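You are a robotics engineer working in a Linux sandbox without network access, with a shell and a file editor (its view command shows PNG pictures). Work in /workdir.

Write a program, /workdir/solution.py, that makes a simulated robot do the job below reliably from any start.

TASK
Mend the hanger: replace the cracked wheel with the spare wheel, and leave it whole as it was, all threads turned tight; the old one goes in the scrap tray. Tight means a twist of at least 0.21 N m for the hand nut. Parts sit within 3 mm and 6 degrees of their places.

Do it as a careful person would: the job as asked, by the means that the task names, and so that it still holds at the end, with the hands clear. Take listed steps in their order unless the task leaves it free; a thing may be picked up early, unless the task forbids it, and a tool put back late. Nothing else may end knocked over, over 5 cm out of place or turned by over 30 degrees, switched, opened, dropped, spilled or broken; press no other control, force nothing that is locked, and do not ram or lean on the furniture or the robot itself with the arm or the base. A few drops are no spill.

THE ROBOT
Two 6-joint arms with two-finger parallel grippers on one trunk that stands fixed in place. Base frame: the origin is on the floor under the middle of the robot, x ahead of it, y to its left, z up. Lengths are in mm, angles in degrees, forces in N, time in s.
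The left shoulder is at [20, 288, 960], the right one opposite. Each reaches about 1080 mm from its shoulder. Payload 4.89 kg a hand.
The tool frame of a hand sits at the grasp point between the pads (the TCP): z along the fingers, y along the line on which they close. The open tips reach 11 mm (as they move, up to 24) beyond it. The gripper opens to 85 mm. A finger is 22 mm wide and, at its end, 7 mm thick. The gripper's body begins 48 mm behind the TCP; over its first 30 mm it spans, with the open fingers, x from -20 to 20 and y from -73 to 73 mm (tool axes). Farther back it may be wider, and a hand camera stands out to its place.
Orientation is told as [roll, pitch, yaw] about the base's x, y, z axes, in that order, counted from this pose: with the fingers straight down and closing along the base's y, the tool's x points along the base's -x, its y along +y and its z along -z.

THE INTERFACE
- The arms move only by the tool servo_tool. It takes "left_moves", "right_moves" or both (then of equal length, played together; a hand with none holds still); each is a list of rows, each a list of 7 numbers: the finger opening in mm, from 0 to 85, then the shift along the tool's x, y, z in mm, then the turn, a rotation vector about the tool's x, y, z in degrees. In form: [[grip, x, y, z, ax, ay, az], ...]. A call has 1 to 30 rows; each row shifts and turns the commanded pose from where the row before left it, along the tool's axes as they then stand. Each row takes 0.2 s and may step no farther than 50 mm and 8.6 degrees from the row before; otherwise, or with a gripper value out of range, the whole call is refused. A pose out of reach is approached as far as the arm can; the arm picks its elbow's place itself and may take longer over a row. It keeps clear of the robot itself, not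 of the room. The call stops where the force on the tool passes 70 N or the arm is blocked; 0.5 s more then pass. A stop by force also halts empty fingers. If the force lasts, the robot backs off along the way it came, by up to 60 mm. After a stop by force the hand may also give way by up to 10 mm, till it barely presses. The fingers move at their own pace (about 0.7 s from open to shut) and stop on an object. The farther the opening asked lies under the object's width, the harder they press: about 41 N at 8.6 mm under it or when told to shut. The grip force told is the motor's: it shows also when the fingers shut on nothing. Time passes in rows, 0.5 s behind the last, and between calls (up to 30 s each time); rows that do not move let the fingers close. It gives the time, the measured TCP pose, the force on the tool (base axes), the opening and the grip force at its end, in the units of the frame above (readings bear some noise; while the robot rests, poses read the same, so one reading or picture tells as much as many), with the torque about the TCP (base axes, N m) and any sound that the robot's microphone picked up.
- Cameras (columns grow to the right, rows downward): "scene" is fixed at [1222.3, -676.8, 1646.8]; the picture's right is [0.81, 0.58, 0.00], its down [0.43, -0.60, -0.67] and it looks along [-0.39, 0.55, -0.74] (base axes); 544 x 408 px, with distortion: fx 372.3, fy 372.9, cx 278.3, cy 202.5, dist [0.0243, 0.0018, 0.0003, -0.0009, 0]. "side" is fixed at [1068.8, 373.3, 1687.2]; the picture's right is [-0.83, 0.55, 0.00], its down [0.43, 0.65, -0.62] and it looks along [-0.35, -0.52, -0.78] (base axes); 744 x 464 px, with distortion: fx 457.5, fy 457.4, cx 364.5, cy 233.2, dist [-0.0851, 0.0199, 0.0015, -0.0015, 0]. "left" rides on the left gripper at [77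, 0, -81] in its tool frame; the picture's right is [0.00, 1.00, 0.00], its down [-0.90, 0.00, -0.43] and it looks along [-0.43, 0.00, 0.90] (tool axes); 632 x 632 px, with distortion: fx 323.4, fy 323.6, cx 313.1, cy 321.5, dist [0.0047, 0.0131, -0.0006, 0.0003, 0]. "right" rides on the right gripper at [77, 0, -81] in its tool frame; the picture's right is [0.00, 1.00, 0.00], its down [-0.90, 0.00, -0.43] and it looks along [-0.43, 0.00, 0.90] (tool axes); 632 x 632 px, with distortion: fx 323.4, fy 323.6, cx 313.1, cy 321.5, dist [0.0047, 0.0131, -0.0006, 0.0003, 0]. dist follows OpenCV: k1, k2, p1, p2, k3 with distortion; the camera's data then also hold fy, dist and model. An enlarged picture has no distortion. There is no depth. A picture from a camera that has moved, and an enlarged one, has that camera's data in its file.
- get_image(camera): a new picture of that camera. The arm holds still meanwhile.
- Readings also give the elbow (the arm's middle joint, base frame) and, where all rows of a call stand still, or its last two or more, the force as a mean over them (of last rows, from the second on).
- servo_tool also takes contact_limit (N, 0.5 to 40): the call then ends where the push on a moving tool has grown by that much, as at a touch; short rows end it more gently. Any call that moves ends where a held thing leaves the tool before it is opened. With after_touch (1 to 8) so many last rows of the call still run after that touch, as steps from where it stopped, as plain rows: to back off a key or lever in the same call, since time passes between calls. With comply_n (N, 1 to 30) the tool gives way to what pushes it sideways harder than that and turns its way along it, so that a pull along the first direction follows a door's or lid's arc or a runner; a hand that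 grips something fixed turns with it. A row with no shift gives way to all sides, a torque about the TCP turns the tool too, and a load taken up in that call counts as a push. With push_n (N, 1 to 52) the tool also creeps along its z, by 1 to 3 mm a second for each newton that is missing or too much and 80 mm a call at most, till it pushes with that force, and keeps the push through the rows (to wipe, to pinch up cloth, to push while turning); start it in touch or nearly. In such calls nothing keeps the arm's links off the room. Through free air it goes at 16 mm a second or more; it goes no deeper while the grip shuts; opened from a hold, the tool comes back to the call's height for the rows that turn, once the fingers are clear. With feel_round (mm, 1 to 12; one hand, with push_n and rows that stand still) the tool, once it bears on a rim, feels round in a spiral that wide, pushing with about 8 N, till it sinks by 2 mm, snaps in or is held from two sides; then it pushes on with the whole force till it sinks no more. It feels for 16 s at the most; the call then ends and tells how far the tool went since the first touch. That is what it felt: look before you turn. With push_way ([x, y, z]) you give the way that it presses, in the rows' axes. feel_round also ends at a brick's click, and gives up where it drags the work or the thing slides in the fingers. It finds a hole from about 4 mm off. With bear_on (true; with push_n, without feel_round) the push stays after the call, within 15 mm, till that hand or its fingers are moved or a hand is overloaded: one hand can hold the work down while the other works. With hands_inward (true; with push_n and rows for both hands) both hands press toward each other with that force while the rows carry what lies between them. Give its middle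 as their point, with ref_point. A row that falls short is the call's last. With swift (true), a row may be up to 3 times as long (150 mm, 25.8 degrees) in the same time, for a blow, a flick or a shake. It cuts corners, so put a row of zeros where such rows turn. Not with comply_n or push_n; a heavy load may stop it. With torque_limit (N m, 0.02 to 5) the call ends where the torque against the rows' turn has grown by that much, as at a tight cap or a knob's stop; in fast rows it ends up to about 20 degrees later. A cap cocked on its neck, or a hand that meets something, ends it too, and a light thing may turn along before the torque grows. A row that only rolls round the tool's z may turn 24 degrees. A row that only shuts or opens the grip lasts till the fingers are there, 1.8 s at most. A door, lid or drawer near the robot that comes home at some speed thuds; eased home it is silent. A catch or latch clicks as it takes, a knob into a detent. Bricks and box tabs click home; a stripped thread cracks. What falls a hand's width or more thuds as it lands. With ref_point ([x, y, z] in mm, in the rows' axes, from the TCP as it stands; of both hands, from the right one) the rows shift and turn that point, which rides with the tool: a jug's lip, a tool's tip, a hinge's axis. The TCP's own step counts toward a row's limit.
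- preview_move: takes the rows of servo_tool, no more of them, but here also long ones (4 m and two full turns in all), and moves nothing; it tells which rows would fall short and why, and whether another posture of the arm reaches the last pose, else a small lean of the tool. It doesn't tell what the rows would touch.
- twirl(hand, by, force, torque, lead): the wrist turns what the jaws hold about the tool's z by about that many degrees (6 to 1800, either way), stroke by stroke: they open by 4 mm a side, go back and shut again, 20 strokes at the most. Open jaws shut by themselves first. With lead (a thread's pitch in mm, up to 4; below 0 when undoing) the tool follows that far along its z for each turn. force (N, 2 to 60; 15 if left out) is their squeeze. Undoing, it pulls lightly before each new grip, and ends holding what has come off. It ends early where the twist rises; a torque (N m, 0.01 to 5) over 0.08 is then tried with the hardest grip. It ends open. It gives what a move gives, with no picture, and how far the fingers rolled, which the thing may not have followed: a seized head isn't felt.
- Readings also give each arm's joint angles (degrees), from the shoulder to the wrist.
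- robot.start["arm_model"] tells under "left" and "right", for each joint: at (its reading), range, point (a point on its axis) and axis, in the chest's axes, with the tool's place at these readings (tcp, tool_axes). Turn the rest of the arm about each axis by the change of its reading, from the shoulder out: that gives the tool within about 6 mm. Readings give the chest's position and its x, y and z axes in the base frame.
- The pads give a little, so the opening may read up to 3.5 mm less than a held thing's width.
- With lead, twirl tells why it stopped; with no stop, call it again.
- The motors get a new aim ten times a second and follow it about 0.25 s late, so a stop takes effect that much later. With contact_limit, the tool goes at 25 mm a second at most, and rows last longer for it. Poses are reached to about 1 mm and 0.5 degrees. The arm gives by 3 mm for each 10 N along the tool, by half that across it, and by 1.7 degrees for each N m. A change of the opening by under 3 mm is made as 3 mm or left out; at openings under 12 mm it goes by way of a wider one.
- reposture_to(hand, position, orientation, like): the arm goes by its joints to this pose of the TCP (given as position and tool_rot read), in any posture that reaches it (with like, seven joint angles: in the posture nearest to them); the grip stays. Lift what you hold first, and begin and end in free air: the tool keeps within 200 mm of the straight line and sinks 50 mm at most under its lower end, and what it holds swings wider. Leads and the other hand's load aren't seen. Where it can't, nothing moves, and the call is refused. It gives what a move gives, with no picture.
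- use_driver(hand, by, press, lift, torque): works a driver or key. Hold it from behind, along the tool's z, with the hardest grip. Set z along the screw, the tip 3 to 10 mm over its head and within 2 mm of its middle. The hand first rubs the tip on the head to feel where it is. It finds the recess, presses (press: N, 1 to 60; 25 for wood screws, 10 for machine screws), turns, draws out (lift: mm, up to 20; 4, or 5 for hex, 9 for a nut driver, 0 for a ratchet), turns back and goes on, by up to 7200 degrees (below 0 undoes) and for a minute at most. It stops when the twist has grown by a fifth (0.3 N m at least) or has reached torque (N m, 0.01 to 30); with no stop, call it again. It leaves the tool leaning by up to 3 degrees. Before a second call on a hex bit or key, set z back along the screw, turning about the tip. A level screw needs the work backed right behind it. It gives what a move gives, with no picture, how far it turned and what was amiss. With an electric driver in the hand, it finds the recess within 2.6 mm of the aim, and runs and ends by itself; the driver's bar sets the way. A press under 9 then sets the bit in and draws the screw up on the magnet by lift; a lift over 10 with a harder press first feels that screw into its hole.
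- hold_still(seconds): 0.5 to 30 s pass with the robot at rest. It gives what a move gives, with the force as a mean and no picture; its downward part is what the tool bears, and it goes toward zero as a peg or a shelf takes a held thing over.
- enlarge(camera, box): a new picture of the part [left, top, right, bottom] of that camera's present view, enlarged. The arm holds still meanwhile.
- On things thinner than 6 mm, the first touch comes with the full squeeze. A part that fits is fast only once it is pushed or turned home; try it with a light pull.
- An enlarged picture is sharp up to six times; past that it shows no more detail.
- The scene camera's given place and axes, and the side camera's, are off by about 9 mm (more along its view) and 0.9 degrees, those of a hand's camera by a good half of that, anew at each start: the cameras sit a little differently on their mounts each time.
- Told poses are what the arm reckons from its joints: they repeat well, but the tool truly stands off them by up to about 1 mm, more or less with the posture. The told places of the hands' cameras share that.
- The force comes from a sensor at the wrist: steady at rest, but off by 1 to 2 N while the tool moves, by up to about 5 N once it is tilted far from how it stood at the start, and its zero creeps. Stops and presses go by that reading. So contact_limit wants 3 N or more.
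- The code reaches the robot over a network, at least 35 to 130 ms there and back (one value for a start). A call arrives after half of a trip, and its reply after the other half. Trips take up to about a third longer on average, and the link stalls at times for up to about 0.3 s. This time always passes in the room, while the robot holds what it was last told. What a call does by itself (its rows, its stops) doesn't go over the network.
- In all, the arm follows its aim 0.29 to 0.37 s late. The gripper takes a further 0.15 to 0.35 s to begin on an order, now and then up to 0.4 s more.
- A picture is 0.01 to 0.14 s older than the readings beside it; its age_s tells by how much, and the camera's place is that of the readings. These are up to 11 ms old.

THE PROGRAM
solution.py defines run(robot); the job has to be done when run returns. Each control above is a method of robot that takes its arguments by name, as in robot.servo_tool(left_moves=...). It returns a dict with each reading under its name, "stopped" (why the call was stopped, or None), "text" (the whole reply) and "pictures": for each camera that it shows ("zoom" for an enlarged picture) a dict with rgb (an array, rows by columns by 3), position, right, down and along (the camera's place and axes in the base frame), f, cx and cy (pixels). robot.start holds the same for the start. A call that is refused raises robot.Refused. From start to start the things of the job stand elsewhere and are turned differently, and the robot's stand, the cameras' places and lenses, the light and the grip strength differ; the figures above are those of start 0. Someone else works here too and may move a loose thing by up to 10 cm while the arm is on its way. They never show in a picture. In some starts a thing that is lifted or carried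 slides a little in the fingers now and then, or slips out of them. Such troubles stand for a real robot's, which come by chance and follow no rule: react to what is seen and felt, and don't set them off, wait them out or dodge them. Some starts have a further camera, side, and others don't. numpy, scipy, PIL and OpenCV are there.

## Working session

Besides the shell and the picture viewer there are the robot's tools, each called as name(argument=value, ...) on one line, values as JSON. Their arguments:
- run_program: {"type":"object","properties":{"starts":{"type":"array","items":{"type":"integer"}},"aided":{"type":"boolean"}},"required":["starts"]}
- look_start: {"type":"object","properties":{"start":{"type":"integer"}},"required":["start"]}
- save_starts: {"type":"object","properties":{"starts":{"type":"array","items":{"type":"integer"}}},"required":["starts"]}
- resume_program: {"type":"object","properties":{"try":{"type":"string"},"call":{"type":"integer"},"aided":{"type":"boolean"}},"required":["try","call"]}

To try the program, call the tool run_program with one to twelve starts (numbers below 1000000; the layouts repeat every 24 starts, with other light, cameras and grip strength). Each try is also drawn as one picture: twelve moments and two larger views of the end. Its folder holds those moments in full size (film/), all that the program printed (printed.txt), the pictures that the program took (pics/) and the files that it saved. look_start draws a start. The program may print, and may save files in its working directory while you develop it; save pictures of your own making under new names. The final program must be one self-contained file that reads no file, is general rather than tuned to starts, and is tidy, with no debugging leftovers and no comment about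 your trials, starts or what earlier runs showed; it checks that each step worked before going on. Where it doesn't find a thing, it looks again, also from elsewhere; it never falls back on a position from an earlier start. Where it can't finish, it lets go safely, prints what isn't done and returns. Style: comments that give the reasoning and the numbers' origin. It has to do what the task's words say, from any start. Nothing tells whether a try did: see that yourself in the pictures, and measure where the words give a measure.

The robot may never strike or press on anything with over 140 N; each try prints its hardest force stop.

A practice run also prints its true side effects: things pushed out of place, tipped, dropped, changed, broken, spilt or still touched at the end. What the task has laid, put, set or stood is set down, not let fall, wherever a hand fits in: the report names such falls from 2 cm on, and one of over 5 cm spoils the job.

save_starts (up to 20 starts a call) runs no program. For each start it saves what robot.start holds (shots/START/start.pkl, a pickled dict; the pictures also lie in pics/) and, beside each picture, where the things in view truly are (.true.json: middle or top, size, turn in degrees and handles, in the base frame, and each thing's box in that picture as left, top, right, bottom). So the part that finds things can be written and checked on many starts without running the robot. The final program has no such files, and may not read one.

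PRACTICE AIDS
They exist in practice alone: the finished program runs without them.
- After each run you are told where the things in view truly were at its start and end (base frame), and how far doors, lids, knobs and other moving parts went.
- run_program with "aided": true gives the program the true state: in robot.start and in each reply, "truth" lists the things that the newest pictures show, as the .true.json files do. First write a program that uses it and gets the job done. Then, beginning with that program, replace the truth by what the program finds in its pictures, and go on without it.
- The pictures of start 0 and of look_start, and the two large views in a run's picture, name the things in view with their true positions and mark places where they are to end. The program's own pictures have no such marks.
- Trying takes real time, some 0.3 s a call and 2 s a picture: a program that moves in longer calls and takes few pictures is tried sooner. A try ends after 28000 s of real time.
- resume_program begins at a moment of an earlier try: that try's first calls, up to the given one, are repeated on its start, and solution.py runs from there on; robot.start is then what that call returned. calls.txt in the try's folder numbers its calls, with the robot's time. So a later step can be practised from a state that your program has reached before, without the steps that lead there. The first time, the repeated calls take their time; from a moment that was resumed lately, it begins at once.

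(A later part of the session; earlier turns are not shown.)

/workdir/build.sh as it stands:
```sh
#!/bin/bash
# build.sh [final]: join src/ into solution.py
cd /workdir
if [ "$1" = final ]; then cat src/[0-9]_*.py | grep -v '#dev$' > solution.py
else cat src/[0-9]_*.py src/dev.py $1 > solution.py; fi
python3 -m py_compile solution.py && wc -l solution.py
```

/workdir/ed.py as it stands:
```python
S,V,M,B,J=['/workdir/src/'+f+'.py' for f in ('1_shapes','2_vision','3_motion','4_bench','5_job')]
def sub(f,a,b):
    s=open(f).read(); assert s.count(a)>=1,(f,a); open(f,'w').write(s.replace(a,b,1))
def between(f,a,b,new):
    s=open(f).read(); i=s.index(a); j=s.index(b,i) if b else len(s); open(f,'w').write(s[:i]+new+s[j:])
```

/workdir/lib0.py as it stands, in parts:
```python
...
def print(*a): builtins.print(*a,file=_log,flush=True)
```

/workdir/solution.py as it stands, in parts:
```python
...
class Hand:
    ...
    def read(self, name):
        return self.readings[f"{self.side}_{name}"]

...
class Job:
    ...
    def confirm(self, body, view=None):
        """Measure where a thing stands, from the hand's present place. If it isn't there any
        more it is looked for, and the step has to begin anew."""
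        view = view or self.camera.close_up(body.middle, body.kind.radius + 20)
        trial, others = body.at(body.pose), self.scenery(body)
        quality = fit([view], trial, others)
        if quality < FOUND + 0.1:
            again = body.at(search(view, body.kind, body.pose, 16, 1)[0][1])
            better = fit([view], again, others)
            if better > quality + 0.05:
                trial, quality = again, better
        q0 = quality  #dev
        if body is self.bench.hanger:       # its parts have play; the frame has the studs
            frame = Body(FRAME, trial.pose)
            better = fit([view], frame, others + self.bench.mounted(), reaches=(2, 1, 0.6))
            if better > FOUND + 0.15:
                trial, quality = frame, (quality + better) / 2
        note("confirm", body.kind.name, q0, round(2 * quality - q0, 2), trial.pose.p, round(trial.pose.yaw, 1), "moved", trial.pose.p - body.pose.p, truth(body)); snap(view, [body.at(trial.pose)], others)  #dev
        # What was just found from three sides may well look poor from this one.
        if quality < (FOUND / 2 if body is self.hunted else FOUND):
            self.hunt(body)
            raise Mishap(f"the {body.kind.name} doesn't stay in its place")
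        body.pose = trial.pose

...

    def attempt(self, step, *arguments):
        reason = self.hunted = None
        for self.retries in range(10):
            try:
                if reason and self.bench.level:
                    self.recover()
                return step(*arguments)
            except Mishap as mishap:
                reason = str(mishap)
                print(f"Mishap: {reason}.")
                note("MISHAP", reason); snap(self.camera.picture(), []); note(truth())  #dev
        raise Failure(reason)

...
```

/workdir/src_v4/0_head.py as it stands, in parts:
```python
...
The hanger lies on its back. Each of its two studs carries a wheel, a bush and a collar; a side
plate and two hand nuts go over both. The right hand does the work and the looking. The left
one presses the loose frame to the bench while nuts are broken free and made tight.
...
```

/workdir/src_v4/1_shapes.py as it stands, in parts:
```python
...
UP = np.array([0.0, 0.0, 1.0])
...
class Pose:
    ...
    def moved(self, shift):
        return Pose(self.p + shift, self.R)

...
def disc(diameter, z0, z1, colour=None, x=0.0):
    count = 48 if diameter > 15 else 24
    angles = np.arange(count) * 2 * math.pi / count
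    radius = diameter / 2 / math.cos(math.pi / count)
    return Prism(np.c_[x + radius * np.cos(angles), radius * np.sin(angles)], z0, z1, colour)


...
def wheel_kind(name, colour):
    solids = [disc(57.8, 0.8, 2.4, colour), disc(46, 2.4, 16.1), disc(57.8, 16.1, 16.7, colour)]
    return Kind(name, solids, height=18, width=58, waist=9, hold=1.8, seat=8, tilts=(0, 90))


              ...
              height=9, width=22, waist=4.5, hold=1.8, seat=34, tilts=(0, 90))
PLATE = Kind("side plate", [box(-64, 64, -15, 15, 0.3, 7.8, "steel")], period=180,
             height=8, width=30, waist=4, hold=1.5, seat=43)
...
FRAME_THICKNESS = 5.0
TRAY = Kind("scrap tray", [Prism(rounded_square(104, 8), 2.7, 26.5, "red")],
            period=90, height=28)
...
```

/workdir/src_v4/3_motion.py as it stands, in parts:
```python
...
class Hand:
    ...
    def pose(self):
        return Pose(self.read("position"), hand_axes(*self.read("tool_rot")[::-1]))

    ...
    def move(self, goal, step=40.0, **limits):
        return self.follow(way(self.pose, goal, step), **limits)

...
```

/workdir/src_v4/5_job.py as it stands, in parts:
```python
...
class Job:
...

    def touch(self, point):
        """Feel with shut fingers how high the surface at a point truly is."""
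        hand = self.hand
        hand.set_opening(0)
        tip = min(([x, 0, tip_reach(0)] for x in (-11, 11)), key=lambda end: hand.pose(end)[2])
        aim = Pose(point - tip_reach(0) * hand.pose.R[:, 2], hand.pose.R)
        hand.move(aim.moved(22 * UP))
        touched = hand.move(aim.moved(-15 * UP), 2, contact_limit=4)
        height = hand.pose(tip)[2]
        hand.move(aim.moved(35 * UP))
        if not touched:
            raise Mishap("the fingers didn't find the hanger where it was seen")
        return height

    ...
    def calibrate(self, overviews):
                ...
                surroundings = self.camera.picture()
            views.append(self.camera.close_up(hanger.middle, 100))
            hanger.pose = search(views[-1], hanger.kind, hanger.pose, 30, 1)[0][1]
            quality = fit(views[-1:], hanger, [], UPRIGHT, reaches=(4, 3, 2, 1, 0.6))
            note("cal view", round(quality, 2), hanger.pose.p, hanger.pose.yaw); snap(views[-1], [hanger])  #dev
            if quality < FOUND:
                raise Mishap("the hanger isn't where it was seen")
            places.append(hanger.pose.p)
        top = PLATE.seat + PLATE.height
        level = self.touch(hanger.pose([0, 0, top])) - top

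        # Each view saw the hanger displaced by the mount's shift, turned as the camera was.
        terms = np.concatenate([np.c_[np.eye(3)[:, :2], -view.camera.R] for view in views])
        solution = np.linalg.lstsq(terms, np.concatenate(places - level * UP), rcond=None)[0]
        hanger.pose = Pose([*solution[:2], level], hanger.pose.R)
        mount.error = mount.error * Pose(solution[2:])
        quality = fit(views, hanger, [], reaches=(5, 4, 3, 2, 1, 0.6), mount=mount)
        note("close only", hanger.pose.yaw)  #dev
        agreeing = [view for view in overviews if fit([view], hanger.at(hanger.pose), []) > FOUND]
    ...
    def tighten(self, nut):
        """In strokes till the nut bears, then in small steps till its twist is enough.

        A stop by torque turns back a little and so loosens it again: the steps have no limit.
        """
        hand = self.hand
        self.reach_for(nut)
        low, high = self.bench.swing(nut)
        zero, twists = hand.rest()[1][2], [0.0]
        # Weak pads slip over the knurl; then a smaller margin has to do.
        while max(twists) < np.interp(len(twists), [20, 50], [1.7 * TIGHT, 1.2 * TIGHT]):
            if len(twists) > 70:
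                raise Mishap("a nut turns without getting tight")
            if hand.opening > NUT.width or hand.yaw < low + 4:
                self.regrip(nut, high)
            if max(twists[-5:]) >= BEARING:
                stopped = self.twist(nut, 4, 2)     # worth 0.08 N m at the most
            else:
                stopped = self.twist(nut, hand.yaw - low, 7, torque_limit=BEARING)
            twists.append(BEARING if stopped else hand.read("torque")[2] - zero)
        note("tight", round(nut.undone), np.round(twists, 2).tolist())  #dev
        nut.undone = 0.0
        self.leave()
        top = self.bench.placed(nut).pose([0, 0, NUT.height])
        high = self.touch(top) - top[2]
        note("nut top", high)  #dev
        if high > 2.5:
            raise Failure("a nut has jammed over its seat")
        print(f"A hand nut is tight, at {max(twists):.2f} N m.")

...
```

```bash
cd /workdir && cat > /tmp/e.py <<'EOF'
from ed import *
sub(S,"""    solids = [disc(57.8, 0.8, 2.4, colour), disc(46, 2.4, 16.1), disc(57.8, 16.1, 16.7, colour)]
""","""    \"\"\"The groove is filled in, as its edges come and go with the light.\"\"\"
    solids = [disc(57.8, 0.8, 2.4, colour), disc(57.8, 2.4, 16.1), disc(57.8, 16.1, 16.7, colour)]
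""")
sub(S,"2.7, 26.5, \"red\"","3, 27.5, \"red\"")
sub(J,"""    def touch(self, point):
        \"\"\"Feel with shut fingers how high the surface at a point truly is.\"\"\"
""","""    def touch(self, point, doubt):
        \"\"\"Feel with shut fingers how high a surface truly is, within a doubt of a point.\"\"\"
""")
sub(J,"""        hand.move(aim.moved(22 * UP))
        touched = hand.move(aim.moved(-15 * UP), 2, contact_limit=4)
        height = hand.pose(tip)[2]
        hand.move(aim.moved(35 * UP))
""","""        hand.move(aim.moved((doubt + 5) * UP))
        touched = hand.move(aim.moved(-doubt * UP), 2, contact_limit=4)
        height = hand.pose(tip)[2]
        hand.move(aim.moved((doubt + 20) * UP))
""")
sub(J,"""        top = PLATE.seat + PLATE.height
        level = self.touch(hanger.pose([0, 0, top])) - top
""","""        # Along its view the camera may sit 15 mm off its told place: allow twice that.
        top = PLATE.seat + PLATE.height
        level = self.touch(hanger.pose([0, 0, top]), 30) - top
""")
sub(J,"high = self.touch(top) - top[2]","high = self.touch(top, 15) - top[2]")
EOF
PYTHONPATH=. python3 /tmp/e.py; grep -h ' calibrated ' runs/019*/log.txt runs/020*/log.txt | cut -d']' -f2,3 | tr '\n' ' '; echo; grep -h -e ' held ' -e 'nut top' runs/020*/log.txt | cut -d' ' -f2- | tr '\n' ';'; echo; grep -h offset runs/020*/log.txt | sed 's/.*offset//' | tr -d '[],' | awk '{x=($1>20?$1-45:($1<-20?$1+45:$1)); d=sqrt(x*x+$2*$2); printf "%.1f ",d}'; echo; grep -h 'in hand' runs/020*/log.txt | grep -v wheel | tr -d , | sed 's/hand nut/nut/; s/side plate/plate/' | awk '$9>3 || $10>1.2' | cut -c1-60; grep -h lowered runs/020*/log.txt | tr -d '[],' | sed 's/hand nut/nut/; s/side plate/plate/; s/ wheel//' | awk '$6>3.5'
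```

```text
 -84.26 [-3.1, -5.5, 3.3] [-0.5, 0.1, 0.4  -71.98 [-2.3, 1.7, -3.3] [0.2, 0.1, -0.2  -79.93 [-2.6, 3.9, -10.5] [0.7, 0.1, -0.5  -108.29 [-1.4, 4.5, 0.9] [-0.5, 0.2, -0.5  -73.78 [1.2, -2.1, -1.2] [-0.0, 0.4, -0.0  -84.88 [-5.7, 0.6, -3.3] [-0.2, 0.0, -0.1  -98.85 [0.5, 3.3, -1.1] [-0.1, -0.2, -0.3  -94.58 [5.6, 4.7, -1.6] [0.4, -0.3, 0.3  -89.31 [-1.6, -5.2, 12.9] [0.0, 0.0, -0.4  -81.48 [1.5, -1.3, 2.9] [-0.4, 0.2, -0.0  -110.49 [-1.9, -3.4, 2.5] [-0.9, 0.0, -0.3  -85.7 [4.8, -0.7, 2.0] [-0.0, 0.0, 0.2  -82.85 [7.0, 4.8, -7.3] [-0.3, -0.1, 0.5  -63.93 [0.4, 0.2, 6.5] [0.2, -0.5, -0.0  -101.16 [4.4, 2.8, 3.1] [-0.2, -0.4, 0.3  -97.12 [-3.1, 0.1, 0.5] [0.5, -0.0, 0.2  -125.37 [-2.8, -4.8, -1.1] [-0.0, 0.4, 0.2  -70.59 [1.4, -1.8, -6.9] [0.2, 0.3, 0.1 
held [-0.5, -0.4, 0.2];held [-0.6, 0.1, 0.1];nut top 0.1;nut top -0.0;held [-0.4, -0.1, 0.2];held [-0.5, -0.2, 0.3];nut top -0.3;nut top -0.02;held [-0.0, -0.4, 0.8];held [0.0, -0.1, 0.7];nut top 0.14;nut top -0.18;held [-0.4, -0.1, -0.0];   stop right [772.3, -5.8, 913.3] [-0.2, 0.1, -0.6] [0.01, -0.03, -0.02] stopped in row 5 (right hand): the held thing left the tool; the commanded pose is now the measured one;held [-0.2, -0.0, 0.1];nut top 0.08;nut top 0.14;held [-0.3, 0.5, -0.1];held [-0.6, -0.1, -0.0];nut top 0.12;nut top -0.08;held [0.3, 0.6, 0.6];held [0.3, 0.5, 0.6];nut top 0.04;nut top -0.12;held [0.2, 0.4, 0.1];held [0.1, 0.3, 0.3];nut top -0.36;nut top -0.24;held [0.0, -0.1, 0.2];held [-0.3, -0.2, 0.2];nut top -0.0;nut top -0.08;held [0.4, 0.1, 0.0];held [0.7, 0.1, -0.3];nut top -0.22;nut top 0.08;held [0.1, 0.6, -1.2];   stop right [714.1, -294.2, 981.4] [-0.2, 0.3, 0.3] [-0.05, -0.03, 0.0] stopped in row 7 (right hand): the held thing left the tool; the commanded pose is now the measured one;held [-0.5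, 0.5, -1.3];nut top -0.16;nut top -0.22;held [0.4, -0.0, 0.1];held [-0.5, 0.0, 0.1];nut top -0.06;nut top 0.08;held [-0.2, -0.2, -1.7];held [0.1, 0.1, -1.7];nut top -0.18;nut top 0.02;
1.2 0.3 0.6 0.5 0.1 0.1 0.3 0.3 0.4 0.5 0.1 0.4 2.0 0.3 0.6 0.7 0.2 0.2 1.1 0.5 0.8 0.6 0.0 0.3 0.8 0.3 0.7 0.6 0.4 0.1 0.3 0.5 0.6 0.6 0.2 0.0 2.5 0.9 0.4 0.5 1.0 0.1 0.1 1.0 0.6 0.4 0.3 0.4 0.3 0.4 0.0 0.1 1.1 0.4 0.2 0.4 0.1 0.6 0.7 0.2 0.1 0.7 0.4 0.2 0.6 0.1 0.1 0.4 0.0 0.5 0.4 0.1 0.1 
435.0 in hand bush 0.98 [0.6 -0.0 3.6] 2.4 2.49 [678.3 -63.8
564.0 in hand collar 1.0 [0.3 0.0 3.8] 2.1 2.56 [799.0 -30.1
374.2 in hand bush 0.92 [-2.6 0.0 1.6] 2.1 1.49 [756.5 -206.
372.9 in hand collar 0.88 [-2.2 0.0 2.4] 4.4 1.3 [799.8 -377
522.6 in hand bush 0.93 [-1.8 -0.0 3.2] 2.8 1.71 [848.8 -28.
585.5 in hand plate 1.0 [0.8 0.0 1.2] 0.2 1.33 [855.0 -72.3 
336.3 in hand plate 0.49 [-0.0 0.0 -2.5] 1.9 1.5 [846.6 -265
393.5 in hand bush 0.98 [-2.2 0.0 1.2] 3.1 1.13 [747.0 -214.
516.8 in hand collar 1.0 [-0.9 -0.0 3.3] 0.5 1.69 [845.0 -70
547.5 in hand plate 1.0 [0.0 0.0 4.3] 1.1 2.97 [837.4 -115.6
321.4 in hand plate 0.64 [-1.0 0.0 3.4] 0.7 1.82 [758.1 -110
568.7 lowered collar 0.4 -0.2 14.4 0.2 0.2 -0.9
770.3 lowered nut 0.4 -0.0 4.4 0.5 0.9 -0.3
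659.1 lowered nut -0.0 -0.6 4.6 0.0 -0.4 0.4
503.9 lowered bush -0.0 0.1 40.3 0.0 0.0 -1.1
632.2 lowered nut 0.3 -0.3 4.7 0.3 -0.2 -0.1
527.4 lowered bush 0.5 -0.4 39.1 -0.5 0.0 -1.3
490.6 lowered bush 0.2 0.2 40.8 0.2 0.3 -0.8
```

```bash
cd /workdir && cat > /tmp/e.py <<'EOF'
from ed import *
sub(J,"""        for self.retries in range(10):
            try:
""","""        for retries in range(10):
            self.retries = retries
            try:
""")
sub(J,"""    def attempt(self, step, *arguments):
""","""    def attempt(self, step, *arguments):
        \"\"\"Do a step, and after each mishap recover and do it anew.\"\"\"
""")
sub(J,"doesn't stay in its place\")","wasn't seen where it was expected\")")
EOF
PYTHONPATH=. python3 /tmp/e.py; ./build.sh final; awk 'length>100{print FNR": "length}' solution.py; grep -n -i -E 'note\(|DEV|q0|snap|truth|trial run|start [0-9]|earlier|debug|open\(' solution.py; python3 - <<'EOF'
import ast,builtins,collections,re,symtable
src=open('solution.py').read(); t=ast.parse(src)
top=symtable.symtable(src,'s','exec'); G={s.get_name() for s in top.get_symbols() if s.is_assigned() or s.is_imported() or s.is_namespace()}
def walk(tb):
    for s in tb.get_symbols():
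        n=s.get_name()
        if s.is_global() and n not in G and not hasattr(builtins,n): print('undefined',n,tb.get_name())
        if tb.get_type()=='function' and s.is_local() and not s.is_referenced() and n not in('_','self','.0') and not any(n in [x.get_name() for x in c.get_symbols()] for c in tb.get_children()): print('unused',n,tb.get_name())
    for c in tb.get_children(): walk(c)
walk(top)
words=collections.Counter(re.findall(r'\w+',src))
for n in list(G)+[n.name for n in ast.walk(t) if isinstance(n,ast.FunctionDef)]:
    if words[n]<2 and not n.startswith('__'): print('never used',n)
EOF
tail -22 solution.py; grep -n -B3 -A1 '^# -----' solution.py | head -40
```

```text
1764 solution.py
unused corner rounded_square
unused by_x edge_maps
unused by_y edge_maps
unused slopes edge_maps
unused along leaflet_points
unused up leaflet_points
unused pose turned
unused but bodies
unused strange chart
unused grip hand_at
unused yaw ways_out
unused room free_spot
unused along free_spot
unused point stand_over
unused distance stand_over
unused axes stand_over
unused half locate
unused starts locate
unused face blue
unused stance plan_drag
unused top plan_drag
        yield "put the cracked wheel in the tray", self.scrap, cracked
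        for part, x in ((bench.spare, stud), (bush, stud), (collar, stud), (plate, 0.0)):
            yield f"fit the {part.kind.name}", self.fit_on, part, x
        for nut, x in zip(nuts[::-1], STUDS[::-1]):
            yield "set a nut on its stud", self.fit_on, nut, x
            yield "run the nut down", self.run_down, nut
        yield "tighten the nuts", self.with_frame_held, self.tighten, nuts
        yield "check the work", self.inspect, cracked


def run(robot):
    job = Job(robot)
    steps = job.steps()
    for words, *step in steps:
        try:
            job.attempt(*step)
        except Exception as failure:        # whatever it is, nothing may stay in the hand
            job.give_up()
            print(f"Stopped: {failure}.")
            print("Not done:", "; ".join([words] + [later for later, *_ in steps]))
            return
    print("The hanger is mended and the cracked wheel is in the tray.")
22-UP = np.array([0.0, 0.0, 1.0])
23-
24-
25:# ---------------------------------------------------------------- geometry
26-
--
294-WRIST = Kind("wrist and camera", [disc(84, -290, -78), box(40, 102, -22, 22, -125, -74)])
295-
296-
297:# ---------------------------------------------------------------- seeing
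298-
--
594-    return points
595-
596-
597:# ---------------------------------------------------------------- moving
598-
--
776-        return self.view(reply["pictures"]["zoom"])
777-
778-
779:# ---------------------------------------------------------------- the bench and what is on it
780-
--
1039-        return best[1]
1040-
1041-
1042:# ---------------------------------------------------------------- the job
1043-
```

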